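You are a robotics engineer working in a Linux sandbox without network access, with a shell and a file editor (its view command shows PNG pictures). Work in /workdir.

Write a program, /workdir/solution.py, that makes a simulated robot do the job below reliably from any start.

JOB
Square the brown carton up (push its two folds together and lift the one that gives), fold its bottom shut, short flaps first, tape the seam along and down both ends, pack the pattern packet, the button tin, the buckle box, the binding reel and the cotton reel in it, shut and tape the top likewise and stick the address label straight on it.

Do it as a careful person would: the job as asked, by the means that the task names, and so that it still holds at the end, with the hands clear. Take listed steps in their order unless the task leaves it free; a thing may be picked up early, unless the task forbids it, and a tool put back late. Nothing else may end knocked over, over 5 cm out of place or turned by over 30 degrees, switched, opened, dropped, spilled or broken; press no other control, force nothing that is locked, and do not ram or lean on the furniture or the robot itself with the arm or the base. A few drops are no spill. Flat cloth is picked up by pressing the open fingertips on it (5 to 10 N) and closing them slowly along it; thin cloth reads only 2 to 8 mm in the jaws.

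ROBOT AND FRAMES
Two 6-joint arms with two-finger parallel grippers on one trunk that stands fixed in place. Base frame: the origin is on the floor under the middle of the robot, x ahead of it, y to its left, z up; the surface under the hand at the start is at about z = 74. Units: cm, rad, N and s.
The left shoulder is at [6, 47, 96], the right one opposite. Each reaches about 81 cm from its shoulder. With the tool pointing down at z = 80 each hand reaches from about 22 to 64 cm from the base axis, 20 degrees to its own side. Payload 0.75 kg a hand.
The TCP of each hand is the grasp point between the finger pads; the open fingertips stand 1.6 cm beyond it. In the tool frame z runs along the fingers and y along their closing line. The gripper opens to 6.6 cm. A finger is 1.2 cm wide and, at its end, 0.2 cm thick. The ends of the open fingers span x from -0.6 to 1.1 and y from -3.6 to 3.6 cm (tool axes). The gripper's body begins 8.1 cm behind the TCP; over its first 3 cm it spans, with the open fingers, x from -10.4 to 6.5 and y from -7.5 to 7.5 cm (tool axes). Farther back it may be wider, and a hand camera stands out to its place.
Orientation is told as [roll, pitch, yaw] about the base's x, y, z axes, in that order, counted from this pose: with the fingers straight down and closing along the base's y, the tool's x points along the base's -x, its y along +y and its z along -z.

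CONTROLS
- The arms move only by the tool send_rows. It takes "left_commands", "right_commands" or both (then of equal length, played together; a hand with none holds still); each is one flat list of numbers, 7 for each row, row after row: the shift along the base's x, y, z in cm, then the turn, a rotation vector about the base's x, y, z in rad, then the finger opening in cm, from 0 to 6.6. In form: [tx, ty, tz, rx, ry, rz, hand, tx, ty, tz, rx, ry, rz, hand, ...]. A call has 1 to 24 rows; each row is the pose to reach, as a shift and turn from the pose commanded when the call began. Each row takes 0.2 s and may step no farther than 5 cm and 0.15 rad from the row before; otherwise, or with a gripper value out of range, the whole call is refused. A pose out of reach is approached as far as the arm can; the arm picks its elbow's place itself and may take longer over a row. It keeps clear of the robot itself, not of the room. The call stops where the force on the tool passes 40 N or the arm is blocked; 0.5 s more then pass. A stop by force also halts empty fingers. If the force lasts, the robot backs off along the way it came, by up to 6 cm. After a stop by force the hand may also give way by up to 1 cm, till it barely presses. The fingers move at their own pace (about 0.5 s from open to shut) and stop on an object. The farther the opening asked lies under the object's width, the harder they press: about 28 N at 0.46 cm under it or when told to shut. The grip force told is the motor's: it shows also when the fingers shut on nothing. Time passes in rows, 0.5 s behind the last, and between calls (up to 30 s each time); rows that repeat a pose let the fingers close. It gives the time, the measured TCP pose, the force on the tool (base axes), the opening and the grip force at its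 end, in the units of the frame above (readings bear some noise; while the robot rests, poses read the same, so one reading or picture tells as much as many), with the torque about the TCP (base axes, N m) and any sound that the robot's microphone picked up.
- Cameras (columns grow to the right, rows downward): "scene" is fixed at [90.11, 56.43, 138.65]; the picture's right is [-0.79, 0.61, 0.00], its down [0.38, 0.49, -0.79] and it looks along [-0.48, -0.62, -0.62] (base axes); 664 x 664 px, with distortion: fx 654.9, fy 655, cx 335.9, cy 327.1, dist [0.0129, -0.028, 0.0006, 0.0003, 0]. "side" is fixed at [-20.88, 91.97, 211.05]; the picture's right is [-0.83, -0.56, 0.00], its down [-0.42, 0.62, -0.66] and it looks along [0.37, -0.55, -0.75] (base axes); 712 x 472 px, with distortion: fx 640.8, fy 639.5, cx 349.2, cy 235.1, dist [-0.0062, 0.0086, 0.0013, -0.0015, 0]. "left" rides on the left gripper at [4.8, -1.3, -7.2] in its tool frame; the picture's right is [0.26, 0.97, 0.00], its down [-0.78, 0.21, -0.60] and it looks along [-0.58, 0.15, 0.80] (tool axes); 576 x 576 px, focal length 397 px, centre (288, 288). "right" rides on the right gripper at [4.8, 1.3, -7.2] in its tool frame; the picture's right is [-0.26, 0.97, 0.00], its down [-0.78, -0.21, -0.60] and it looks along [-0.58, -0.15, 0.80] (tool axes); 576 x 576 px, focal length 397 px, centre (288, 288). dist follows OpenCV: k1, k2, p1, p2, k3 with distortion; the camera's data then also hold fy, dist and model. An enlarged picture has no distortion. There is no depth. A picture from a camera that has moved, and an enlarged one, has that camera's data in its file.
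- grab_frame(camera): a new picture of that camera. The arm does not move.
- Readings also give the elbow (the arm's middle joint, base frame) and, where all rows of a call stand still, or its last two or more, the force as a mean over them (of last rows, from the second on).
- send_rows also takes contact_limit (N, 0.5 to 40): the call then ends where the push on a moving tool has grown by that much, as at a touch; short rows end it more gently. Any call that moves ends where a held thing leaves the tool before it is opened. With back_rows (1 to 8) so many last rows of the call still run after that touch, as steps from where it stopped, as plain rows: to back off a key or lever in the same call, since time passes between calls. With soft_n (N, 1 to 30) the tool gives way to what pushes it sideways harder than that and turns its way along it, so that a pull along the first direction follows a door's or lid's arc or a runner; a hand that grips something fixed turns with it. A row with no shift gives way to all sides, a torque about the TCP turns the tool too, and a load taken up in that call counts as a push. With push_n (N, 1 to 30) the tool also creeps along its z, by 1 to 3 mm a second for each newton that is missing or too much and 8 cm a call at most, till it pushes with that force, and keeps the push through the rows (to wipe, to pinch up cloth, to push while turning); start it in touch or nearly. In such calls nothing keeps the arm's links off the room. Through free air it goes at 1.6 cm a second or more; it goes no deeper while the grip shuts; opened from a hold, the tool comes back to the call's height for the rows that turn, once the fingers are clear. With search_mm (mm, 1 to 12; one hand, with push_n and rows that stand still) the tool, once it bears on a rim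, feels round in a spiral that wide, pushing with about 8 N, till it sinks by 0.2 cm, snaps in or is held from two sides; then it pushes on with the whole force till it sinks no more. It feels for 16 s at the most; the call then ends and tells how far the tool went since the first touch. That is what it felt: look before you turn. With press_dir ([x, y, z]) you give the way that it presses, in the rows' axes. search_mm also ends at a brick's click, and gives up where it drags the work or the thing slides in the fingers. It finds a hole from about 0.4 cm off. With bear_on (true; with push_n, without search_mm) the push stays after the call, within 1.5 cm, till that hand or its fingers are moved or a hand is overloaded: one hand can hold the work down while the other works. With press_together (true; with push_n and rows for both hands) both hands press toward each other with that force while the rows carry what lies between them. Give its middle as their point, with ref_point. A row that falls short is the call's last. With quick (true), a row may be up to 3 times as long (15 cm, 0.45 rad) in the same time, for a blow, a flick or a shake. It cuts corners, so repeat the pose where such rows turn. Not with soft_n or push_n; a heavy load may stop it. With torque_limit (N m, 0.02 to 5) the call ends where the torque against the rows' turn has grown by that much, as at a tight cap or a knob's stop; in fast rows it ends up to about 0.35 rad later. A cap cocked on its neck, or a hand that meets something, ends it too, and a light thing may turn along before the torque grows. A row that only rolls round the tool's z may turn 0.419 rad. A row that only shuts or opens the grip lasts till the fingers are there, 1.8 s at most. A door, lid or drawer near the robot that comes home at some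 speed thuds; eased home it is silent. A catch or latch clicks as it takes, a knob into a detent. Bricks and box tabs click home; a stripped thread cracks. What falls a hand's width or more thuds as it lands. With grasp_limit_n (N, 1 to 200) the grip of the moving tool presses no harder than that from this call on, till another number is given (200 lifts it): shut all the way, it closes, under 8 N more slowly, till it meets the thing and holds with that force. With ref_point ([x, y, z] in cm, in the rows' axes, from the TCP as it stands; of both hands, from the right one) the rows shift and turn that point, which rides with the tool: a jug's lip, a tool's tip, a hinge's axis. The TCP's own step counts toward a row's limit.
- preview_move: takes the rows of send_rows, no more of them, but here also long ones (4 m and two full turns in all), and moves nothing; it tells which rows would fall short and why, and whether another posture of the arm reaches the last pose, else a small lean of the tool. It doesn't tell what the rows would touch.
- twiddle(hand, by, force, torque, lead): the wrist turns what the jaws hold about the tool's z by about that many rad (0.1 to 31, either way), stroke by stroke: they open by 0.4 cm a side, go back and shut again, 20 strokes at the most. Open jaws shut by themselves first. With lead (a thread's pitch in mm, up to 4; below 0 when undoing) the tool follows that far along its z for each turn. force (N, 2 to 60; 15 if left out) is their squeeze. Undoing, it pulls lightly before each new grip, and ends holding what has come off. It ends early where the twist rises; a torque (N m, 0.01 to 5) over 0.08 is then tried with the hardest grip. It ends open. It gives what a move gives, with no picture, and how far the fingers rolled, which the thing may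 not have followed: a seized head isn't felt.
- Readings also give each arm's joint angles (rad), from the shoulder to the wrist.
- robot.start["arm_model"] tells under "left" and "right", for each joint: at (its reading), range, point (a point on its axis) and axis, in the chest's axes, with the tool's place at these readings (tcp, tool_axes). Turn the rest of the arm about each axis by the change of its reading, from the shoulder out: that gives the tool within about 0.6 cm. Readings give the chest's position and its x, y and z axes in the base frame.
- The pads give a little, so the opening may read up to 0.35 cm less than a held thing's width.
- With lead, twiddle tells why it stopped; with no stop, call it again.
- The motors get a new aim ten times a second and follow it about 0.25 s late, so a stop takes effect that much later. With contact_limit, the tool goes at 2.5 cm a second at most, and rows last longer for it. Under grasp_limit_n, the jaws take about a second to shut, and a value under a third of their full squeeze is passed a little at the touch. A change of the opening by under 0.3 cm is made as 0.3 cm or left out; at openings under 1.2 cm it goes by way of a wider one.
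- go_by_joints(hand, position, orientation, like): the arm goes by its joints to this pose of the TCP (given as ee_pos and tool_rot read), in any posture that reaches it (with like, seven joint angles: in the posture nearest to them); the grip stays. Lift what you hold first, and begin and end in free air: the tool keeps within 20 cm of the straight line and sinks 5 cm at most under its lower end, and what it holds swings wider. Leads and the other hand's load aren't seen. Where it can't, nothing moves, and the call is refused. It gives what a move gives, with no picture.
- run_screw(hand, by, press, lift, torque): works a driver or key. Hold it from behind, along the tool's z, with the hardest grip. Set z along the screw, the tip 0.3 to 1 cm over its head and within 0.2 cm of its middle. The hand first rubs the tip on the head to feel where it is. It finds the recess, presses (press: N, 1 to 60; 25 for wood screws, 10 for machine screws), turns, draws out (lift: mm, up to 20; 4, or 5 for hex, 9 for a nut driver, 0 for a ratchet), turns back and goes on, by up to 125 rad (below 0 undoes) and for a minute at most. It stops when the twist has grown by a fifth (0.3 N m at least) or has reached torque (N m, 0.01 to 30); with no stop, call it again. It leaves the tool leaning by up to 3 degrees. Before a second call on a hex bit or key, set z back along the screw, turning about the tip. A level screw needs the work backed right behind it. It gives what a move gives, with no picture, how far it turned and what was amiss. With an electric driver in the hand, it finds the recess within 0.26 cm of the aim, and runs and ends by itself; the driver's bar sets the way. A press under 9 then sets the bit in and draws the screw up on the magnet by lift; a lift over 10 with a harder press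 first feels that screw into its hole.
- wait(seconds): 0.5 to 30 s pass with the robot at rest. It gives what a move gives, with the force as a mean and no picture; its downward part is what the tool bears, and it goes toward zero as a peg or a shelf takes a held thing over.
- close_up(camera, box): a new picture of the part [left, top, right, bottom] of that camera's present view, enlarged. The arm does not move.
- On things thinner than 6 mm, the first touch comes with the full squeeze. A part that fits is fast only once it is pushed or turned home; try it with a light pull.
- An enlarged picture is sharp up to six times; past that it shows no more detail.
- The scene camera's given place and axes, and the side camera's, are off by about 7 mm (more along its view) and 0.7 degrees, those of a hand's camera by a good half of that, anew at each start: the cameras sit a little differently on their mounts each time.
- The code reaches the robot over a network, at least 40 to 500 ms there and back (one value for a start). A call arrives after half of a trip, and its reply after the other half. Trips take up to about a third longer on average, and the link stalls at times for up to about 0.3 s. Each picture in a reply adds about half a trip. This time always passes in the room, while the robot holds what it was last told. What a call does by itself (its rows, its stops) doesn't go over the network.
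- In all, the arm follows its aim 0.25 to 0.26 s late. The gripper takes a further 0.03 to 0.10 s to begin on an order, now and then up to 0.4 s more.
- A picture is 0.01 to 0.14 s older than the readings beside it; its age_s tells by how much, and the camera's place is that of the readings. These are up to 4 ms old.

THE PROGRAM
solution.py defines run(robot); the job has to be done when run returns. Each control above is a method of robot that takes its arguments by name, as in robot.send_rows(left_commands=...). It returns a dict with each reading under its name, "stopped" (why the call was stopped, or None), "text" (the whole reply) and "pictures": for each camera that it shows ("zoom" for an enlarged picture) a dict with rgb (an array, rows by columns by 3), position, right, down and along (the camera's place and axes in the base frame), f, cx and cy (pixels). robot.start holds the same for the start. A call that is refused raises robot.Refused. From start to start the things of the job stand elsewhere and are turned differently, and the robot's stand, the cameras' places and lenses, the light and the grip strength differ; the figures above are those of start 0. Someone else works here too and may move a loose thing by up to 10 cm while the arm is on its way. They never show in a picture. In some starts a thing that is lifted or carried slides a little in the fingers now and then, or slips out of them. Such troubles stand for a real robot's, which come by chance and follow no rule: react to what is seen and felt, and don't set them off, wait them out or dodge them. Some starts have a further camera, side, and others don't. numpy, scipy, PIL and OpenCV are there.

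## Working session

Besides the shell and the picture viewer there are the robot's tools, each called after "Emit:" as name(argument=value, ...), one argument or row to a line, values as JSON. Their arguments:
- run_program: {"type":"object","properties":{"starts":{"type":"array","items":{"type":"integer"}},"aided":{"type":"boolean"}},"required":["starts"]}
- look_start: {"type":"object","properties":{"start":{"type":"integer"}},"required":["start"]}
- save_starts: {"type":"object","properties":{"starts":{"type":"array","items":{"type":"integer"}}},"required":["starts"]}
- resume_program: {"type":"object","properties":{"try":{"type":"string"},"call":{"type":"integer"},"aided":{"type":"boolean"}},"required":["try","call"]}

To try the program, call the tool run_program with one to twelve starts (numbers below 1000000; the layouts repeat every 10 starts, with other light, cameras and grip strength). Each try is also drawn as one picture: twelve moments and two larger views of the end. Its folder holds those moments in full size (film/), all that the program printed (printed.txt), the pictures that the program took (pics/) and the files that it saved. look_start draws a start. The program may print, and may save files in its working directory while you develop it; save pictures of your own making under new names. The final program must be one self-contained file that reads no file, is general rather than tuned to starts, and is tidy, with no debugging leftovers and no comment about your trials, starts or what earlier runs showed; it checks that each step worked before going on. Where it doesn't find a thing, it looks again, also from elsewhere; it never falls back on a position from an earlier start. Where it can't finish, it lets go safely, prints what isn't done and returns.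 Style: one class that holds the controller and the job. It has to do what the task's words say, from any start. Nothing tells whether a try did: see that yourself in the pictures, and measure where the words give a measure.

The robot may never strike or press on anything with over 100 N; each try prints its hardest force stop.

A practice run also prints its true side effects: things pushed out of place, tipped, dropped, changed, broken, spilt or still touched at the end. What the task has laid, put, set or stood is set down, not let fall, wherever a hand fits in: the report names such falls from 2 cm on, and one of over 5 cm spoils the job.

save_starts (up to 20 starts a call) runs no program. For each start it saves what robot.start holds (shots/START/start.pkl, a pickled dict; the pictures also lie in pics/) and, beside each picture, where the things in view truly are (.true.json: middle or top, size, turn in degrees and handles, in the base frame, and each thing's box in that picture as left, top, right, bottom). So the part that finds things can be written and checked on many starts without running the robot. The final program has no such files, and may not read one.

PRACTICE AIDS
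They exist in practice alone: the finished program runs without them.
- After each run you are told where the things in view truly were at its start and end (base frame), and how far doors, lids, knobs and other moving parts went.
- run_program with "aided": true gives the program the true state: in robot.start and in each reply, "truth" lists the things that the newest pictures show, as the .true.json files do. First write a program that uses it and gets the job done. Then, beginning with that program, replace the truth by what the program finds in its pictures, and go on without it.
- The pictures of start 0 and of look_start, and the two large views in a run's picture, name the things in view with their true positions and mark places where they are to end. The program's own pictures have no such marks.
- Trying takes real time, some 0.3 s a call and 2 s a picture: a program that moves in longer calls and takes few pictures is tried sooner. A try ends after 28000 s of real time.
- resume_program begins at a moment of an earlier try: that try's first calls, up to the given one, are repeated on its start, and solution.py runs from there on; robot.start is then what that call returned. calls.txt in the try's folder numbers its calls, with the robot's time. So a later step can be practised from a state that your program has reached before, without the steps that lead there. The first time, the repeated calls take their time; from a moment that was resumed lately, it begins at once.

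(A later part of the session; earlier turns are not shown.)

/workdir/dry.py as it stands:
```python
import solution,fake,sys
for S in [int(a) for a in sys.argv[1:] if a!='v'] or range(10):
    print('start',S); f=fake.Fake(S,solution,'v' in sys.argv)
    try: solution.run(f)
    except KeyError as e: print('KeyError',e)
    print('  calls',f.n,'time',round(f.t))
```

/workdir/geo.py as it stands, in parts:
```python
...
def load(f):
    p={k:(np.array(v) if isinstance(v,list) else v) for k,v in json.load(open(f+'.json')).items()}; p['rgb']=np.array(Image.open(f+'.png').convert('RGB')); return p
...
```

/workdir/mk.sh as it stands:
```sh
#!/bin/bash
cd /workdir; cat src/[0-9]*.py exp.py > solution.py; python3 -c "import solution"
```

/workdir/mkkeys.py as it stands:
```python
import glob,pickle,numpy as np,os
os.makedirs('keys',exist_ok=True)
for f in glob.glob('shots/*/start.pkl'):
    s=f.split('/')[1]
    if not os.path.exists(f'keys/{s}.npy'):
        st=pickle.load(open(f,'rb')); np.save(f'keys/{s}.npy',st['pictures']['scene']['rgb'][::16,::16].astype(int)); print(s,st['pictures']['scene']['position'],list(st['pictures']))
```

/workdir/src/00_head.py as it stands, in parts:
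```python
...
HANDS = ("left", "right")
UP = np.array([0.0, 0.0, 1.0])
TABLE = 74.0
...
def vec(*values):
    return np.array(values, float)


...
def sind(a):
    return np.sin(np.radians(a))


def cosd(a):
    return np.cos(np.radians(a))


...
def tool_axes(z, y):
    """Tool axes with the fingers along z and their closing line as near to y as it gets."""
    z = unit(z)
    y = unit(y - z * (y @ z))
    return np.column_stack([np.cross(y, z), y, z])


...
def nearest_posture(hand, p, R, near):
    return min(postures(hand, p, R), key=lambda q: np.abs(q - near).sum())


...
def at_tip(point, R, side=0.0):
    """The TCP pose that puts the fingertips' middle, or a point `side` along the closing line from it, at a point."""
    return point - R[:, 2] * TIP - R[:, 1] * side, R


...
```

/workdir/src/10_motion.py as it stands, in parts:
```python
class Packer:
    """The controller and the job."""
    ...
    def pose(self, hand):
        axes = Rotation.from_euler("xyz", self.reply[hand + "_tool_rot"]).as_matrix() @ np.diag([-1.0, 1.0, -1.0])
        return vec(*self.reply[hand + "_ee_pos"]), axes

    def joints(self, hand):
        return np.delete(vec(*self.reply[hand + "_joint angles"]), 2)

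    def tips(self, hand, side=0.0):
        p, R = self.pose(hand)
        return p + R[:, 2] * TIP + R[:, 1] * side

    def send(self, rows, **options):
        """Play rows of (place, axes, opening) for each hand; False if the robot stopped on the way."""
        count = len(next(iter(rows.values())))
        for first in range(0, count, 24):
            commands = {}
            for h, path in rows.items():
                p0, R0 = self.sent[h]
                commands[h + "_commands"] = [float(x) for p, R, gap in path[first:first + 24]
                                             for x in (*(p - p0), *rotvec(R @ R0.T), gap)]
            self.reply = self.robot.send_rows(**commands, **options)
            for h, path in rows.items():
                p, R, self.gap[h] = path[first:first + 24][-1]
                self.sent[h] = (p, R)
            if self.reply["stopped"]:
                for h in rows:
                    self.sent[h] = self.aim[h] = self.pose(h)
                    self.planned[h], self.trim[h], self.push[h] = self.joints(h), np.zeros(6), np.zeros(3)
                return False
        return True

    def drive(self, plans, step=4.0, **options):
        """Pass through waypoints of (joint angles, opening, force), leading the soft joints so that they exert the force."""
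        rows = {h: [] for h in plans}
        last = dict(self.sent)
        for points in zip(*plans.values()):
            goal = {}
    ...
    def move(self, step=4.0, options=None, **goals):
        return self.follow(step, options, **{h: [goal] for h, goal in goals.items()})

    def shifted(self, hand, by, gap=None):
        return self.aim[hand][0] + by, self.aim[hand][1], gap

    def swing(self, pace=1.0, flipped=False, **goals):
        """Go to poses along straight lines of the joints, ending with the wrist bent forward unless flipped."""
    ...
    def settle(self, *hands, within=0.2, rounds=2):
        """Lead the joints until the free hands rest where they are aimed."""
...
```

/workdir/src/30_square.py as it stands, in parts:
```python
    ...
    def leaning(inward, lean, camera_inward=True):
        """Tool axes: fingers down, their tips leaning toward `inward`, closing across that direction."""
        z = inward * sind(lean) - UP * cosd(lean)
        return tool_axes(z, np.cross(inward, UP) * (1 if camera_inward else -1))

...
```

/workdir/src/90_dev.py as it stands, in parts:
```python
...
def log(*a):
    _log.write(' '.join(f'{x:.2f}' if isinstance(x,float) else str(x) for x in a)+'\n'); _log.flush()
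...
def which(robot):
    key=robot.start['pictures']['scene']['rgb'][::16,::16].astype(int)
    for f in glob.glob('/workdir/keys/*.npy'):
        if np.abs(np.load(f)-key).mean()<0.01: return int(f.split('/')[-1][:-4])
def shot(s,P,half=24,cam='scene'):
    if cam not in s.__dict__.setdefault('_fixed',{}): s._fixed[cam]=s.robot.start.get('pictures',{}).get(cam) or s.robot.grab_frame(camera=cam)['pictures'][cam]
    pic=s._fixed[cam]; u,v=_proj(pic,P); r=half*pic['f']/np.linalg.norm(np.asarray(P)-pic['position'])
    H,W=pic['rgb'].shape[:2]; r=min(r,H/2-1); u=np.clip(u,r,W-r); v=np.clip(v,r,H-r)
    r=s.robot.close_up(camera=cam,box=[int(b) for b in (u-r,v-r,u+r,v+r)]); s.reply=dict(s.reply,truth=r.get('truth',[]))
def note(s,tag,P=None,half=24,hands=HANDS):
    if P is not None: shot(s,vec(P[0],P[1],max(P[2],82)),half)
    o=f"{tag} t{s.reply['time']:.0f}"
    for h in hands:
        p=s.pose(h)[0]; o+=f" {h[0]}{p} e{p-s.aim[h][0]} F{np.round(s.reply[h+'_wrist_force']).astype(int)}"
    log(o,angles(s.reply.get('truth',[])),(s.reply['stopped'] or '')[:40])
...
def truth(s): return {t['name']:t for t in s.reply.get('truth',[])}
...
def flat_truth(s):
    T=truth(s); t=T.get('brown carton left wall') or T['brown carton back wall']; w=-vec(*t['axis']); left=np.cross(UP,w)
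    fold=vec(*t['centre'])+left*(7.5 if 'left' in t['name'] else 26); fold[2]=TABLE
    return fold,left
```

```bash
cd /workdir && python3 - <<'E'
import re
p='src/10_motion.py'; s=open(p).read()
s=s.replace('''                for h in rows:
                    self.sent[h] = self.aim[h] = self.pose(h)
                    self.planned[h], self.trim[h], self.push[h] = self.joints(h), np.zeros(6), np.zeros(3)
                return False
        return True
''','''                for h in rows:
                    self.sent[h] = self.pose(h)
                    self.adopt(h)
                return False
        return True

    def adopt(self, hand):
        """Take the measured pose as the aim, so that the next move starts free of strain."""
        self.aim[hand], self.planned[hand] = self.pose(hand), self.joints(hand)
        self.trim[hand], self.push[hand] = np.zeros(6), np.zeros(3)
''')
s+='''
    def land(self, **goals):
        """Lower the fingertips to rest lightly on the table at these poses."""
        self.move(0.8, **{h: (p - UP * 0.2, R) for h, (p, R) in goals.items()})
        for h in goals:
            self.adopt(h)
        self.move(**{h: self.shifted(h, UP * 0.15) for h in goals})
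'''
open(p,'w').write(s)
E
cat > exp.py <<'E'
def variant(s,V):
    log('V',V); shot(s,vec(43,0,82),30)
    fold,left=flat_truth(s)
    def ax(h,k,a):
        inw=-left if h=='left' else left
        return (s.leaning(inw,a,h=='left') if k=='f' else tool_axes(inw*sind(a)-UP*cosd(a),left)),(4 if k=='f' else 0.3)
    RL,gl=ax('left',*V[0]); RR,gr=ax('right',*V[1]); R0,_=ax('right',V[1][0],0)
    need=max(0,19.5-fold[1])
    near,far=fold+left*(need+1.5),fold-left*38.9
    if need<1.5: R0=RR
    s.swing(left=(*at_tip(near+UP*9,RL),gl),right=(*at_tip(far+UP*9,R0),gr))
    s.move(left=at_tip(near+UP*2.5,RL),right=at_tip(far+UP*2.5,R0)); s.settle(*HANDS)
    s.land(left=at_tip(near,RL),right=at_tip(far,R0)); s.note('down')
    if need>=1.5:
        s.move(1,right=s.shifted('right',left*(need+1))); s.note('slid'); far=s.tips('right')-left*1.2; far[2]=TABLE
        s.move(1,right=at_tip(far+UP*2,RR)); s.land(right=at_tip(far,RR))
    s.move(0.6,left=s.shifted('left',-left*2.2),right=s.shifted('right',left*2.2)); s.note('seek')
    a,b=s.tips('left'),s.tips('right'); log('span',(a-b)@left,a,b); RL,RR=s.pose('left')[1],s.pose('right')[1]
    def st(F,h): s.move(0.7,left=(*at_tip(a,RL),None,-left*F),right=(*at_tip(b+UP*h,RR),None,left*F))
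    for F in (8,13,18,24):
        st(F,0); st(F,3.2); s.note(f'F{F}')
        T=truth(s); done=any(abs(T[n]['now'])>5 for n in ('brown carton left wall','brown carton right wall') if n in T)
        st(F*0.6,0)
        if done: break
    st(0,0); s.move(left=s.shifted('left',left*1+UP*8),right=s.shifted('right',-left*0.5+UP*8))
def run(robot):
    S=which(robot); s=Packer(robot); log('start',S)
    for V in {13:((('f',0),('f',24)),(('f',24),('f',0)),(('f',0),('f',0))),
              23:((('e',22),('f',0)),(('e',22),('f',24)),(('e',22),('e',22))),
              33:((('f',13),('f',13)),(('e',22),('e',0)),(('f',0),('f',35)))}[S]: variant(s,V)
E
./mk.sh && python3 dry.py 13 23 2>&1 | tail -8
```

```text
start 13
  calls 69 time 117
start 23
  calls 69 time 117
```

Emit:
run_program(
  starts=[13,23,33],
  aided=true,
)

```text
start 13: the program ran to its end; ended at 109 s after 76 calls; force stops 0; side effects: none; picture: runs/016_start13/film.png
truly, at the start (base frame, cm): brown carton middle [43.0, 3.5, 74.2], turned -90.0 degrees; pattern packet middle [67.8, 29.9, 75.9], turned -129.0 degrees; brown carton inside top [38.5, 3.5, 81.8], turned -90.0 degrees; button tin middle [64.1, 39.5, 76.1], turned -133.0 degrees; buckle box middle [58.0, 32.9, 76.0], turned -141.0 degrees; binding reel middle [57.9, 45.4, 76.0], turned -133.0 degrees; cotton reel middle [51.7, 38.8, 77.4], turned -133.0 degrees; address label middle [47.5, -45.8, 82.4], turned -90.0 degrees; brown carton back bottom flap middle [34.1, -11.5, 75.1], turned to 0.0 degrees (shut 90.0, open 0.0); brown carton back wall middle [43.0, -11.5, 75.1], turned to 178.0 degrees (shut 90.0, open 0.0); brown carton front bottom flap middle [34.1, 3.5, 74.2], turned to 0.0 degrees (shut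 90.0, open 0.0); brown carton left bottom flap middle [34.5, 7.0, 74.8], turned to 0.0 degrees (shut 90.0, open 0.0); brown carton left wall middle [43.0, 7.0, 74.8], turned to 2.0 degrees (shut 90.0, open 0.0); brown carton back top flap middle [51.9, -11.5, 75.1], turned to 0.0 degrees (shut 90.0, open 0.0); brown carton front top flap middle [51.9, 3.5, 74.2], turned to 0.0 degrees (shut 90.0, open 0.0); brown carton left top flap middle [51.5, 7.0, 74.8], turned to 0.0 degrees (shut 90.0, open 0.0)
truly, at the end (base frame, cm): brown carton middle [43.4, 1.3, 74.2], turned -93.0 degrees; pattern packet middle [67.8, 29.9, 75.9], turned -129.0 degrees; brown carton inside top [38.9, 1.5, 81.8], turned -93.0 degrees; button tin middle [64.1, 39.5, 76.1], turned -133.0 degrees; buckle box middle [58.0, 32.9, 76.0], turned -141.0 degrees; binding reel middle [57.9, 45.4, 76.0], turned -133.0 degrees; cotton reel middle [51.7, 38.8, 77.4], turned -133.0 degrees; address label middle [47.5, -45.8, 82.4], turned -90.0 degrees; brown carton back wall middle [42.6, -13.7, 75.1], turned to 178.0 degrees (shut 90.0, open 0.0); brown carton back bottom flap middle [33.7, -13.2, 75.1], turned to 0.0 degrees (shut 90.0, open 0.0); brown carton back top flap middle [51.4, -14.1, 75.1], turned to 0.0 degrees (shut 90.0, open 0.0); red tape gun middle [44.8, -33.4, 77.8], turned 9.0 degrees; brown carton left wall middle [43.6, 4.8, 74.8], turned to 2.0 degrees (shut 90.0, open 0.0); brown carton left bottom flap middle [35.1, 5.3, 74.8], turned to 0.0 degrees (shut 90.0, open 0.0); brown carton left top flap middle [52.0, 4.4, 74.8], turned to 0.0 degrees (shut 90.0, open 0.0); brown carton front bottom flap middle [34.5, 1.8, 74.2], turned to 0.0 degrees (shut 90.0, open 0.0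)
truly, parts that move: brown carton back bottom flap turns from 90 (shut) to 0 (open) degrees: 0 at the start, 0 to 0 on the way, 0 at the end; brown carton back wall turns from 90 (shut) to 0 (open) degrees: 178 at the start, 178 to 178 on the way, 178 at the end; brown carton front bottom flap turns from 90 (shut) to 0 (open) degrees: 0 at the start, 0 to 0 on the way, 0 at the end; brown carton left bottom flap turns from 90 (shut) to 0 (open) degrees: 0 at the start, 0 to 0 on the way, 0 at the end; brown carton left wall turns from 90 (shut) to 0 (open) degrees: 2 at the start, 2 to 2 on the way, 2 at the end; brown carton back top flap turns from 90 (shut) to 0 (open) degrees: 0 at the start, 0 to 0 on the way, 0 at the end; brown carton front top flap turns from 90 (shut) to 0 (open) degrees: 0 at the start, 0 to 0 on the way, 0 at the end; brown carton left top flap turns from 90 (shut) to 0 (open) degrees: 0 at the start, 0 to 0 on the way, 0 at the end

start 23: the program ran to its end; ended at 121 s after 78 calls; force stops 0; side effects: none; picture: runs/016_start23/film.png
truly, at the start (base frame, cm): brown carton middle [43.0, 3.5, 74.2], turned -90.0 degrees; pattern packet middle [67.8, 29.9, 75.9], turned -129.0 degrees; brown carton inside top [38.5, 3.5, 81.8], turned -90.0 degrees; button tin middle [64.1, 39.5, 76.1], turned -133.0 degrees; buckle box middle [58.0, 32.9, 76.0], turned -141.0 degrees; binding reel middle [57.8, 45.4, 76.0], turned -133.0 degrees; cotton reel middle [51.7, 38.8, 77.4], turned -133.0 degrees; address label middle [47.5, -45.8, 82.4], turned -90.0 degrees; brown carton back bottom flap middle [34.1, -11.5, 75.1], turned to 0.0 degrees (shut 90.0, open 0.0); brown carton back wall middle [43.0, -11.5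, 75.1], turned to 178.0 degrees (shut 90.0, open 0.0); brown carton front bottom flap middle [34.1, 3.5, 74.2], turned to 0.0 degrees (shut 90.0, open 0.0); brown carton left bottom flap middle [34.5, 7.0, 74.8], turned to 0.0 degrees (shut 90.0, open 0.0); brown carton left wall middle [43.0, 7.0, 74.8], turned to 2.0 degrees (shut 90.0, open 0.0); brown carton back top flap middle [51.9, -11.5, 75.1], turned to 0.0 degrees (shut 90.0, open 0.0); brown carton front top flap middle [51.9, 3.5, 74.2], turned to 0.0 degrees (shut 90.0, open 0.0); brown carton left top flap middle [51.5, 7.0, 74.8], turned to 0.0 degrees (shut 90.0, open 0.0)
truly, at the end (base frame, cm): brown carton middle [43.0, 3.3, 74.2], turned -89.0 degrees; pattern packet middle [67.8, 29.9, 75.9], turned -129.0 degrees; brown carton inside top [38.5, 3.2, 81.8], turned -89.0 degrees; button tin middle [64.1, 39.5, 76.1], turned -133.0 degrees; buckle box middle [58.0, 32.9, 76.0], turned -141.0 degrees; binding reel middle [57.8, 45.4, 76.0], turned -133.0 degrees; cotton reel middle [51.7, 38.8, 77.4], turned -133.0 degrees; address label middle [47.5, -45.8, 82.4], turned -90.0 degrees; brown carton back wall middle [43.3, -11.7, 75.1], turned to 178.0 degrees (shut 90.0, open 0.0); brown carton back bottom flap middle [34.4, -11.9, 75.1], turned to 0.0 degrees (shut 90.0, open 0.0); red tape gun middle [44.7, -33.0, 77.8], turned 11.0 degrees; brown carton left wall middle [42.9, 6.8, 74.8], turned to 2.0 degrees (shut 90.0, open 0.0); brown carton back top flap middle [52.2, -11.5, 75.1], turned to 0.0 degrees (shut 90.0, open 0.0); brown carton left top flap middle [51.4, 7.0, 74.8], turned to 0.0 degrees (shut 90.0, open 0.0); brown carton left bottom flap middle [34.4, 6.6, 74.8], turned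 to 0.0 degrees (shut 90.0, open 0.0); brown carton front top flap middle [51.8, 3.5, 74.2], turned to 0.0 degrees (shut 90.0, open 0.0)
truly, parts that move: brown carton back bottom flap turns from 90 (shut) to 0 (open) degrees: 0 at the start, 0 to 0 on the way, 0 at the end; brown carton back wall turns from 90 (shut) to 0 (open) degrees: 178 at the start, 178 to 178 on the way, 178 at the end; brown carton front bottom flap turns from 90 (shut) to 0 (open) degrees: 0 at the start, 0 to 0 on the way, 0 at the end; brown carton left bottom flap turns from 90 (shut) to 0 (open) degrees: 0 at the start, 0 to 0 on the way, 0 at the end; brown carton left wall turns from 90 (shut) to 0 (open) degrees: 2 at the start, 2 to 2 on the way, 2 at the end; brown carton back top flap turns from 90 (shut) to 0 (open) degrees: 0 at the start, 0 to 0 on the way, 0 at the end; brown carton front top flap turns from 90 (shut) to 0 (open) degrees: 0 at the start, 0 to 0 on the way, 0 at the end; brown carton left top flap turns from 90 (shut) to 0 (open) degrees: 0 at the start, 0 to 0 on the way, 0 at the end

start 33: the program ran to its end; ended at 121 s after 74 calls; force stops 0; side effects: none; picture: runs/016_start33/film.png
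truly, at the start (base frame, cm): brown carton middle [43.0, 3.5, 74.2], turned -90.0 degrees; pattern packet middle [67.8, 29.9, 75.9], turned -129.0 degrees; brown carton inside top [38.5, 3.5, 81.8], turned -90.0 degrees; button tin middle [64.1, 39.5, 76.1], turned -133.0 degrees; buckle box middle [58.0, 32.9, 76.0], turned -141.0 degrees; binding reel middle [57.8, 45.4, 76.0], turned -133.0 degrees; cotton reel middle [51.7, 38.8, 77.4], turned -133.0 degrees; address label middle [47.5, -45.8, 82.4], turned -90.0 degrees; brown carton back bottom flap middle [34.1, -11.5, 75.1], turned to 0.0 degrees (shut 90.0, open 0.0); brown carton back wall middle [43.0, -11.5, 75.1], turned to 178.0 degrees (shut 90.0, open 0.0); brown carton front bottom flap middle [34.1, 3.5, 74.2], turned to 0.0 degrees (shut 90.0, open 0.0); brown carton left bottom flap middle [34.5, 7.0, 74.8], turned to 0.0 degrees (shut 90.0, open 0.0); brown carton left wall middle [43.0, 7.0, 74.8], turned to 2.0 degrees (shut 90.0, open 0.0); brown carton back top flap middle [51.9, -11.5, 75.1], turned to 0.0 degrees (shut 90.0, open 0.0); brown carton front top flap middle [51.9, 3.5, 74.2], turned to 0.0 degrees (shut 90.0, open 0.0); brown carton left top flap middle [51.5, 7.0, 74.8], turned to 0.0 degrees (shut 90.0, open 0.0)
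truly, at the end (base frame, cm): brown carton middle [42.7, 3.9, 74.2], turned -93.0 degrees; pattern packet middle [67.8, 29.9, 75.9], turned -129.0 degrees; brown carton inside top [38.2, 4.2, 81.8], turned -93.0 degrees; button tin middle [64.1, 39.5, 76.1], turned -133.0 degrees; buckle box middle [58.0, 32.9, 76.0], turned -141.0 degrees; binding reel middle [57.8, 45.4, 76.0], turned -133.0 degrees; cotton reel middle [51.7, 38.8, 77.4], turned -133.0 degrees; address label middle [47.5, -45.8, 82.4], turned -90.0 degrees; brown carton back wall middle [41.8, -11.1, 75.1], turned to 178.0 degrees (shut 90.0, open 0.0); brown carton right top flap middle [50.0, -15.1, 74.4], turned to 0.0 degrees (shut 90.0, open 0.0); brown carton back bottom flap middle [32.9, -10.5, 75.1], turned to 0.0 degrees (shut 90.0, open 0.0); red tape gun middle [44.7, -32.8, 77.8], turned 10.0 degrees; brown carton left wall middle [42.9, 7.4, 74.8], turned to 2.0 degrees (shut 90.0, open 0.0); brown carton back top flap middle [50.6, -11.6, 75.1], turned to 0.0 degrees (shut 90.0, open 0.0); brown carton left bottom flap middle [34.4, 7.9, 74.8], turned to 0.0 degrees (shut 90.0, open 0.0); brown carton left top flap middle [51.4, 6.9, 74.8], turned to 0.0 degrees (shut 90.0, open 0.0)
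truly, parts that move: brown carton back bottom flap turns from 90 (shut) to 0 (open) degrees: 0 at the start, 0 to 0 on the way, 0 at the end; brown carton back wall turns from 90 (shut) to 0 (open) degrees: 178 at the start, 178 to 178 on the way, 178 at the end; brown carton front bottom flap turns from 90 (shut) to 0 (open) degrees: 0 at the start, 0 to 0 on the way, 0 at the end; brown carton left bottom flap turns from 90 (shut) to 0 (open) degrees: 0 at the start, 0 to 0 on the way, 0 at the end; brown carton left wall turns from 90 (shut) to 0 (open) degrees: 2 at the start, 2 to 2.1 on the way, 2 at the end; brown carton back top flap turns from 90 (shut) to 0 (open) degrees: 0 at the start, 0 to 0 on the way, 0 at the end; brown carton front top flap turns from 90 (shut) to 0 (open) degrees: 0 at the start, 0 to 0 on the way, 0 at the end; brown carton left top flap turns from 90 (shut) to 0 (open) degrees: 0 at the start, 0 to 0 on the way, 0 at the end
```

```bash
cd /workdir && for s in 13 23 33; do cut -c1-200 runs/016_start$s/log.txt | sed 's/B\[.*T\[[^]]*\]//; s/e\[[^]]*\]//g; s/C=\[[^]]*\]//' | grep -v ^down; done
```

```text
start 13
V (('f', 0), ('f', 24))
slid t10 l[43.  21.2 75.6]  F[ 7 -4 -2] r[ 42.7 -19.1  77.3]  F[-7 -4  2] th=2   y-90 t0 
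seek t15 l[42.7 19.6 75.8]  F[-6  6  2] r[ 42.4 -19.1  77.6]  F[-7 -4  3] th=2   y-92 t0 
span 38.02 [42.7 19.6 74.2] [ 42.3 -18.4  76.2]
F8 t17 l[41.7 18.1 75.8]  F[0 1 0] r[ 41.  -17.9  80.7]  F[ 0  0 -4] th=2   y-94 t0 
F13 t22 l[40.9 17.1 75.9]  F[-1  2 -2] r[ 40.4 -16.9  80.9]  F[ 1  0 -5] th=2   y-94 t0 
F18 t27 l[40.3 16.  76. ]  F[-2  4 -2] r[ 39.8 -15.8  81.2]  F[ 0 -1 -5] th=2   y-93 t0 
F24 t32 l[39.7 14.6 76.3]  F[ 0  2 -2] r[ 39.1 -14.6  81.5]  F[ 0 -1 -5] th=2   y-91 t0 
V (('f', 24), ('f', 0))
slid t45 l[43.4 21.8 75.5]  F[ 7 -3 -1] r[ 42.5 -18.7  77.1]  F[-6 -5  2] th=2   y-91 t0 
seek t50 l[43.  20.  75.7]  F[-6  4  3] r[ 42.1 -18.   77.1]  F[-5 -6  2] th=2   y-93 t0 
span 37.36 [43.  19.4 74.2] [ 42.  -18.   75.5]
F8 t53 l[41.6 18.6 75.5]  F[ 2 -1 -4] r[ 40.7 -16.7  79.9]  F[ 1 -1 -5] th=2   y-93 t0 
F13 t57 l[40.9 17.7 75.5]  F[ 1  0 -2] r[ 40.1 -15.5  80.3]  F[ 2  1 -4] th=2   y-93 t0 
F18 t62 l[40.2 16.8 75.7]  F[ 3  0 -3] r[ 39.5 -14.4  80.5]  F[ 2  0 -5] th=2   y-93 t0 
F24 t68 l[39.5 15.4 76. ]  F[ 1  1 -4] r[ 38.9 -13.   80.8]  F[ 1 -1 -5] th=2   y-93 t0 
V (('f', 0), ('f', 0))
slid t81 l[44.4 21.1 75.6]  F[ 4 -2  1] r[ 41.9 -18.8  77.3]  F[-6 -5  2] th=2   y-93 t0 
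seek t85 l[44.  19.2 75.7]  F[-7  7  3] r[ 41.5 -17.9  77.2]  F[-6 -5  3] th=2   y-95 t0 
span 37.27 [43.9 19.3 74.1] [ 41.4 -17.9  75.6]
F8 t88 l[42.7 17.5 75.7]  F[ 2  0 -1] r[ 40.1 -16.6  80.1]  F[ 0  0 -4] th=2   y-95 t0 
F13 t93 l[42.  16.5 75.8]  F[-3  4  0] r[ 39.7 -15.5  80.5]  F[ 0  0 -4] th=2   y-95 t0 
F18 t98 l[41.3 15.3 75.8]  F[ 0  1 -2] r[ 39.1 -14.6  80.6]  F[ 0 -1 -4] th=2   y-95 t0 
F24 t104 l[40.4 13.9 76. ]  F[-2  3 -2] r[ 38.5 -13.   81. ]  F[ 1  0 -5] th=2   y-93 t0 
start 23
V (('e', 22), ('f', 0))
slid t11 l[42.9 21.5 75.5]  F[ 6 -3 -3] r[ 42.8 -19.   77.2]  F[-6 -4  2] th=2   y-90 t0 
seek t16 l[42.5 19.8 75.7]  F[-7  4  3] r[ 42.3 -18.6  77.3]  F[-6 -5  3] th=2   y-91 t0 
span 37.73 [42.5 19.2 74.2] [ 42.2 -18.6  75.7]
F8 t19 l[41.5 18.5 75.6]  F[ 5 -3 -4] r[ 41.  -17.3  80.3]  F[ 2  1 -4] th=2   y-91 t0 
F13 t24 l[40.7 17.6 75.6]  F[ 0  0 -3] r[ 40.3 -16.1  80.3]  F[ 1  0 -4] th=2   y-91 t0 
F18 t29 l[40.  16.5 75.8]  F[-1  0 -3] r[ 39.6 -15.   80.7]  F[ 1  0 -4] th=2   y-91 t0 
F24 t35 l[39.4 15.4 76. ]  F[-2  1 -3] r[ 38.8 -13.7  80.8]  F[ 0  0 -3] th=2   y-91 t0 
V (('e', 22), ('f', 24))
slid t50 l[43.3 21.8 75.5]  F[ 5 -2  2] r[ 42.1 -19.   77.2]  F[-7 -6  1] th=2   y-91 t0 
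seek t55 l[42.9 20.  75.6]  F[-6  4  2] r[ 41.5 -19.   77.7]  F[-6 -4  2] th=2   y-95 t0 
span 37.77 [42.9 19.4 74.2] [ 41.4 -18.3  76.3]
F8 t58 l[41.9 18.6 75.6]  F[ 4 -1 -2] r[ 40.1 -18.   80.9]  F[ 1  0 -4] th=2   y-95 t0 
F13 t63 l[41.2 17.6 75.6]  F[ 4 -2 -4] r[ 39.8 -16.9  80.9]  F[-1  0 -4] th=2   y-95 t0 
F18 t68 l[40.4 16.6 75.8]  F[ 3 -2 -4] r[ 39.1 -16.   81.2]  F[ 0 -1 -5] th=2   y-95 t0 
F24 t74 l[39.6 15.4 76. ]  F[-1  1 -3] r[ 38.5 -14.8  81.6]  F[ 0 -1 -6] th=2   y-95 t0 
V (('e', 22), ('e', 22))
slid t91 l[45.2 21.8 75.5]  F[ 8 -4 -1] r[ 41.6 -18.8  76.3]  F[-5 -6  2] th=2   y-95 t1 
seek t96 l[44.6 19.9 75.7]  F[-7  4  2] r[ 41.1 -18.9  77. ]  F[-5 -5  2] th=2   y-96 t0 
span 37.95 [44.5 19.3 74.2] [ 41.2 -18.3  75.5]
F8 t99 l[43.3 18.3 75.6]  F[ 6 -3 -2] r[ 40.  -17.9  80.2]  F[ 2  1 -5] th=2   y-94 t0 
F13 t104 l[42.6 17.3 75.6]  F[ 5 -2 -4] r[ 39.5 -17.1  80.5]  F[ 1  0 -6] th=2   y-92 t0 
F18 t110 l[41.7 16.4 75.7]  F[ 0  1 -3] r[ 39.1 -16.1  80.8]  F[ 0  0 -4] th=2   y-90 t0 
F24 t116 l[41.  15.1 76. ]  F[-1  1 -2] r[ 38.4 -15.   81.2]  F[ 0  0 -4] th=2   y-89 t0 
start 33
V (('f', 13), ('f', 13))
slid t12 l[42.5 21.7 75.9]  F[-5  2  1] r[ 42.7 -19.1  77.2]  F[-6 -5  2] th=2   y-90 t0 
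seek t18 l[42.7 19.9 76.1]  F[-6  4  3] r[ 42.  -19.   77.4]  F[-6 -3  3] th=2   y-93 t0 
span 38.15 [42.6 19.5 74.5] [ 41.9 -18.6  75.9]
F8 t21 l[41.5 18.7 76.4]  F[-4  4  0] r[ 40.5 -17.9  80.3]  F[ 0 -1 -5] th=2   y-93 t0 
F13 t26 l[41.  17.6 76.6]  F[-2  3  1] r[ 40.  -16.7  80.5]  F[ 0  0 -5] th=2   y-93 t0 
F18 t32 l[40.6 16.5 76.8]  F[-3  2 -1] r[ 39.5 -15.7  80.9]  F[-1 -1 -5] th=2   y-93 t0 
F24 t37 l[39.8 15.2 76.9]  F[ 0  1 -1] r[ 38.7 -14.5  81.2]  F[ 0  0 -5] th=2   y-93 t0 
V (('e', 22), ('e', 0))
slid t54 l[44.4 21.9 75.5]  F[ 3 -2  0] r[ 41.7 -19.   76.3]  F[-6 -6  3] th=2   y-93 t0 
seek t60 l[43.8 20.1 75.6]  F[-8  5  3] r[ 41.1 -18.5  76.8]  F[-5 -5  1] th=2   y-93 t0 
span 38.19 [43.8 19.5 74.1] [ 41.1 -18.5  75.2]
F8 t63 l[43.5 19.8 75.5]  F[ 4  4 -1] r[ 40.  -18.2  79.5]  F[ 1 -2 -5] th=2   y-95 t4 
F13 t68 l[43.  19.6 75.5]  F[ 1  9 -2] r[ 40.1 -18.2  79.5]  F[  0 -10  -5] th=2   y-94 t4 
F18 t73 l[42.9 19.5 75.5]  F[ 1 13 -3] r[ 40.  -18.2  79.6]  F[ -1 -14  -4] th=2   y-94 t4 
F24 t79 l[43.  19.6 75.5]  F[ 3 19  0] r[ 40.  -18.1  79.6]  F[ -2 -20  -5] th=2   y-94 t4 
V (('f', 0), ('f', 35))
seek t96 l[43.6 19.9 76. ]  F[-7  9  3] r[ 41.6 -19.6  77.1]  F[-7 -6  4] th=2   y-92 t0 
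span 38.72 [43.5 19.9 74.4] [ 41.7 -18.7  75.8]
F8 t99 l[42.4 18.5 76.2]  F[-7  6  2] r[ 40.3 -18.6  80.2]  F[ 0  0 -5] th=2   y-91 t0 
F13 t104 l[41.9 17.5 76.3]  F[-2  1  0] r[ 39.8 -17.7  80.4]  F[ 0 -1 -4] th=2   y-92 t0 
F18 t110 l[41.1 16.1 76.4]  F[-1  0 -1] r[ 39.2 -16.7  80.7]  F[ 1  1 -6] th=2   y-93 t0 
F24 t116 l[40.3 14.6 76.7]  F[0 0 0] r[ 38.6 -15.6  81.1]  F[ 3  0 -5] th=2   y-93 t0 
```

```bash
cd /workdir && grep ^down runs/016_start*/log.txt | cut -c1-150; cat > t5.py <<'E'
import pickle,sys,numpy as np
sys.path.insert(0,'.')
exec(open('src/00_head.py').read())
np.set_printoptions(precision=2,suppress=True,linewidth=200)
R=pickle.load(open(sys.argv[1]+'/rec.pkl','rb'))
for i,(r,rows,pl,kw) in enumerate(R[int(sys.argv[2]):int(sys.argv[3])]):
    for h in rows:
        p=np.array(r[h+'_ee_pos']); q=np.delete(r[h+'_joint angles'],2)
        qs=nearest_posture(h,*rows[h][-1][:2],q)
        print(i,h[0],len(rows[h]),'sent',rows[h][-1][0],'meas-sent',p-rows[h][-1][0],'dq',q-qs,'F',np.round(r[h+'_wrist_force']))
E
python3 t5.py runs/016_start13 0 9
```

```text
runs/016_start13/log.txt:down t8 l[43.  21.1 75.6] e[-0.1  0.1 -0.1] F[ 6 -4 -1] r[ 42.6 -24.8  76.7] e[-0.5 -0.2 -0.1] F[-1  0 -1] th=2 B[b0 l0] T[b0
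runs/016_start13/log.txt:down t43 l[43.4 21.7 75.5] e[-0.1  0.  -0.1] F[ 8 -3 -1] r[ 42.1 -25.4  76.7] e[-0.6 -0.1 -0. ] F[-2  0 -2] th=2 B[b0 l0] T[b
runs/016_start13/log.txt:down t78 l[44.5 20.9 75.6] e[-0.1 -0.  -0.1] F[ 2 -2  2] r[ 41.  -25.7  76.7] e[-0.9 -0.2 -0.1] F[-1 -1 -3] th=2 B[b0 l0] T[b
runs/016_start23/log.txt:down t9 l[42.9 21.5 75.5] e[-0.1  0.  -0.1] F[ 7 -4 -2] r[ 42.5 -24.7  76.7] e[-0.7 -0.2 -0. ] F[-4 -3  0] th=2 B[b0 l0] T[b0
runs/016_start23/log.txt:down t47 l[43.3 21.8 75.5] e[-0.   0.  -0.1] F[ 4 -1  2] r[ 41.5 -24.9  76.7] e[-0.8 -0.2 -0.1] F[ 0  0 -4] th=2 B[b0 l0] T[b
runs/016_start23/log.txt:down t88 l[45.2 21.8 75.5] e[-0.   0.  -0.1] F[ 7 -3 -1] r[ 41.1 -24.5  75.7] e[-0.3 -0.1 -0.2] F[ 7  4 -4] th=2 B[b0 l0] T[b
runs/016_start33/log.txt:down t10 l[42.4 21.8 75.9] e[-0.6  0.3 -0.2] F[-6  3  1] r[ 42.4 -24.6  76.6] e[-0.7 -0.1 -0.1] F[-1 -1 -2] th=2 B[b0 l0] T[b
runs/016_start33/log.txt:down t52 l[44.4 21.9 75.5] e[-0.   0.2 -0.2] F[ 4 -2 -1] r[ 41.4 -24.3  75.8] e[-0.5 -0.3 -0.1] F[ 7  4 -4] th=2 B[b0 l0] T[b
runs/016_start33/log.txt:down t94 l[43.3 21.2 76. ] e[-0.5  0.3 -0. ] F[-8  4  1] r[ 41.  -21.   76.5] e[-0.8 -0.  -0.1] F[ 0  1 -3] th=2 B[f-0 b0 l0]
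0 l 12 sent [43.  21.  84.6] meas-sent [-0.29 -0.07  0.27] dq [ 0.01 -0.   -0.   -0.02  0.01  0.01] F [ 0. -1.  3.]
0 r 12 sent [ 43.  -24.4  84.6] meas-sent [-0.36  0.09 -0.33] dq [-0.01  0.03 -0.03  0.03  0.05 -0.01] F [ 8.  4. -3.]
1 l 2 sent [43.  21.  78.1] meas-sent [-0.46  0.12  0.28] dq [ 0.01 -0.01  0.01 -0.03  0.01  0.02] F [ 2. -1.  2.]
1 r 2 sent [ 43.  -24.4  78.1] meas-sent [-0.23  0.04  0.8 ] dq [-0.01 -0.01 -0.01  0.03  0.04 -0.02] F [-0.  1.  3.]
2 l 1 sent [43.41 20.88 77.9 ] meas-sent [-0.69  0.53 -0.04] dq [ 0.01 -0.01  0.02 -0.03  0.01  0.03] F [-4.  2.  2.]
2 r 1 sent [ 43.18 -24.42  77.37] meas-sent [-0.05 -0.12  0.76] dq [-0.01 -0.01 -0.02  0.04  0.04 -0.04] F [ 2. -0.  3.]
3 l 1 sent [43.67 20.47 78.16] meas-sent [-0.62  0.53 -0.1 ] dq [ 0.01 -0.01  0.02 -0.02  0.01  0.02] F [-6.  5.  1.]
4 l 4 sent [43.69 20.49 75.43] meas-sent [-0.55  0.52  0.16] dq [ 0.01 -0.01  0.01 -0.03  0.02  0.02] F [-4.  4.  3.]
4 r 4 sent [ 43.13 -24.42  74.69] meas-sent [ 0.03 -0.11  1.9 ] dq [-0.01 -0.04 -0.01  0.03  0.07 -0.04] F [-5. -4. 25.]
5 l 1 sent [43.14 21.01 75.74] meas-sent [-0.12  0.13 -0.13] dq [ 0.01  0.   -0.   -0.02  0.01  0.02] F [ 6. -4. -1.]
5 r 1 sent [ 43.16 -24.53  76.74] meas-sent [-0.52 -0.22 -0.09] dq [-0.01  0.01 -0.    0.02  0.03 -0.03] F [-1. -0. -1.]
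6 r 6 sent [ 43.16 -18.53  76.74] meas-sent [-0.45 -0.54  0.52] dq [-0.01 -0.01  0.01  0.03  0.03 -0.03] F [-7. -4.  2.]
7 r 3 sent [ 42.66 -20.91  77.46] meas-sent [-0.27 -0.25 -0.25] dq [-0.01  0.02 -0.03 -0.02  0.06  0.02] F [ 7.  3. -4.]
8 r 3 sent [ 42.66 -20.91  75.26] meas-sent [0.11 0.06 1.77] dq [-0.01 -0.03 -0.02 -0.02  0.07  0.02] F [-6. -6. 21.]
```

Emit:
save_starts(
  starts=[15,25,35,45,55,65],
)

```text
shots/15: start.pkl, pics/000_scene.true.json, pics/000_right.true.json, pics/000_left.true.json, pics/000_side.true.json
shots/25: start.pkl, pics/000_scene.true.json, pics/000_right.true.json, pics/000_left.true.json, pics/000_side.true.json
shots/35: start.pkl, pics/000_scene.true.json, pics/000_right.true.json, pics/000_left.true.json, pics/000_side.true.json
shots/45: start.pkl, pics/000_scene.true.json, pics/000_right.true.json, pics/000_left.true.json, pics/000_side.true.json
shots/55: start.pkl, pics/000_scene.true.json, pics/000_right.true.json, pics/000_left.true.json, pics/000_side.true.json
shots/65: start.pkl, pics/000_scene.true.json, pics/000_right.true.json, pics/000_left.true.json, pics/000_side.true.json
```

```bash
cd /workdir && python3 mkkeys.py; python3 - <<'E'
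import json,glob,numpy as np
for L in (3,5,15,25,35,45,55,65):
    T={}
    for f in glob.glob(f'shots/{L}/**/*.true.json',recursive=True):
        d=json.load(open(f)); d=d if isinstance(d,list) else d.get('things',d)
        for t in d: T[t['name']]=t
    for n,t in T.items():
        if (L==3 and n.startswith('brown')) or 'board' in n or 'gun' in n: print(L,n[13:] if L==3 else n,{k:v for k,v in t.items() if k in('centre','size','yaw','pivot')})
E
```

```text
35 [ 82.71  77.52 193.12] ['scene', 'right', 'left', 'side']
25 [ -6.23  56.86 163.3 ] ['scene', 'right', 'left', 'side']
65 [ 88.56  59.21 154.41] ['scene', 'right', 'left', 'side']
55 [ 72.38  61.79 162.98] ['scene', 'right', 'left', 'side']
15 [ 70.22  76.34 149.56] ['scene', 'right', 'left', 'side']
45 [  9.77  55.86 171.35] ['scene', 'right', 'left', 'side']
3  {'centre': [43.0, 3.5, 74.2], 'size': [22.0, 10.1, 0.4], 'yaw': -90.0}
3 inside {'size': [20.8, 13.8], 'yaw': -90.0}
3 back bottom flap {'centre': [34.1, -11.5, 75.1], 'pivot': [37.9, -11.5, 75.1]}
3 back wall {'centre': [43.0, -11.5, 75.1], 'pivot': [43.0, -22.5, 74.9]}
3 front bottom flap {'centre': [34.1, 3.5, 74.2], 'pivot': [37.9, 3.5, 74.2]}
3 left bottom flap {'centre': [34.5, 7.0, 74.8], 'pivot': [38.3, 7.0, 74.8]}
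3 left wall {'centre': [43.0, 7.0, 74.8], 'pivot': [43.0, -0.5, 74.9]}
3 back top flap {'centre': [51.9, -11.5, 75.1], 'pivot': [48.1, -11.5, 75.1]}
3 front top flap {'centre': [51.9, 3.5, 74.2], 'pivot': [48.1, 3.5, 74.2]}
3 left top flap {'centre': [51.5, 7.0, 74.8], 'pivot': [47.7, 7.0, 74.8]}
5 goods board {'centre': [54.5, 45.0, 74.4], 'size': [22.0, 32.0, 0.9], 'yaw': 94.0}
```

```bash
cd /workdir && cat > exp.py <<'E'
def variant(s,V):
    log('V',V); shot(s,vec(40,8,82),30)
    fold,left=flat_truth(s)
    def ax(h,k,a):
        inw=-left if h=='left' else left
        return (s.leaning(inw,a,True) if k=='f' else tool_axes(inw*sind(a)-UP*cosd(a),left)),{'f':4,'e':0.3,'V':6.6}[k]
    RL,gl=ax('left',*V[0]); RR,gr=ax('right',*V[1]); sd=-3.3*(V[1][0]=='V')
    near,far=fold+left*max(1.4,28.5-fold[1]),fold-left*38.6
    s.swing(left=(*at_tip(near+UP*9,RL),gl),right=(*at_tip(far+UP*9,RR,sd),gr))
    s.move(left=at_tip(near+UP*2.5,RL),right=at_tip(far+UP*2.5,RR,sd)); s.settle(*HANDS)
    s.land(left=at_tip(near,RL),right=at_tip(far,RR,sd)); s.note('down')
    s.move(0.6,right=s.shifted('right',left*((near-far)@left-37+0.2)-UP*0.25)); s.note('seek')
    a,b=s.tips('left'),s.tips('right',sd); log('span',(a-b)@left,a,b); RL,RR=s.pose('left')[1],s.pose('right')[1]
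    def st(F,h): s.move(0.7,left=(*at_tip(a,RL),None,-left*F-UP*2),right=(*at_tip(b+UP*h,RR,sd),None,left*F))
    for F in (10,15,20,26):
        st(F,0); st(F,3.6); s.note(f'F{F}')
        T=truth(s); done=any(abs(T[n]['now'])>5 for n in ('brown carton left wall','brown carton right wall') if n in T)
        st(F*0.6,0)
        if done: break
    st(0,0); s.move(left=s.shifted('left',left*1+UP*8),right=s.shifted('right',-left*0.5+UP*8))
def run(robot):
    S=which(robot); s=Packer(robot); log('start',S)
    for V in {15:((('f',0),('f',0)),(('f',0),('f',14)),(('f',0),('f',24))),
              25:((('f',0),('V',18)),(('e',0),('V',14)),(('e',0),('e',22))),
              35:((('e',0),('e',10)),(('f',0),('f',34)),(('e',0),('f',24)))}[S]: variant(s,V)
E
./mk.sh && python3 dry.py 15 25 2>&1 | tail -8
```

```text
start 15
  call 1 variant:375  r: w59.4 room0.36 q4 1.07 jump0.12 q=[0.85, 0.53, 1.54, -0.0, 1.07, 2.43]
  calls 57 time 103
start 25
  call 1 variant:375  r: w60.0 room0.35 q4 0.81 jump0.11 q=[0.79, 0.45, 1.67, 0.3, 0.81, 0.62]
  calls 57 time 105
```

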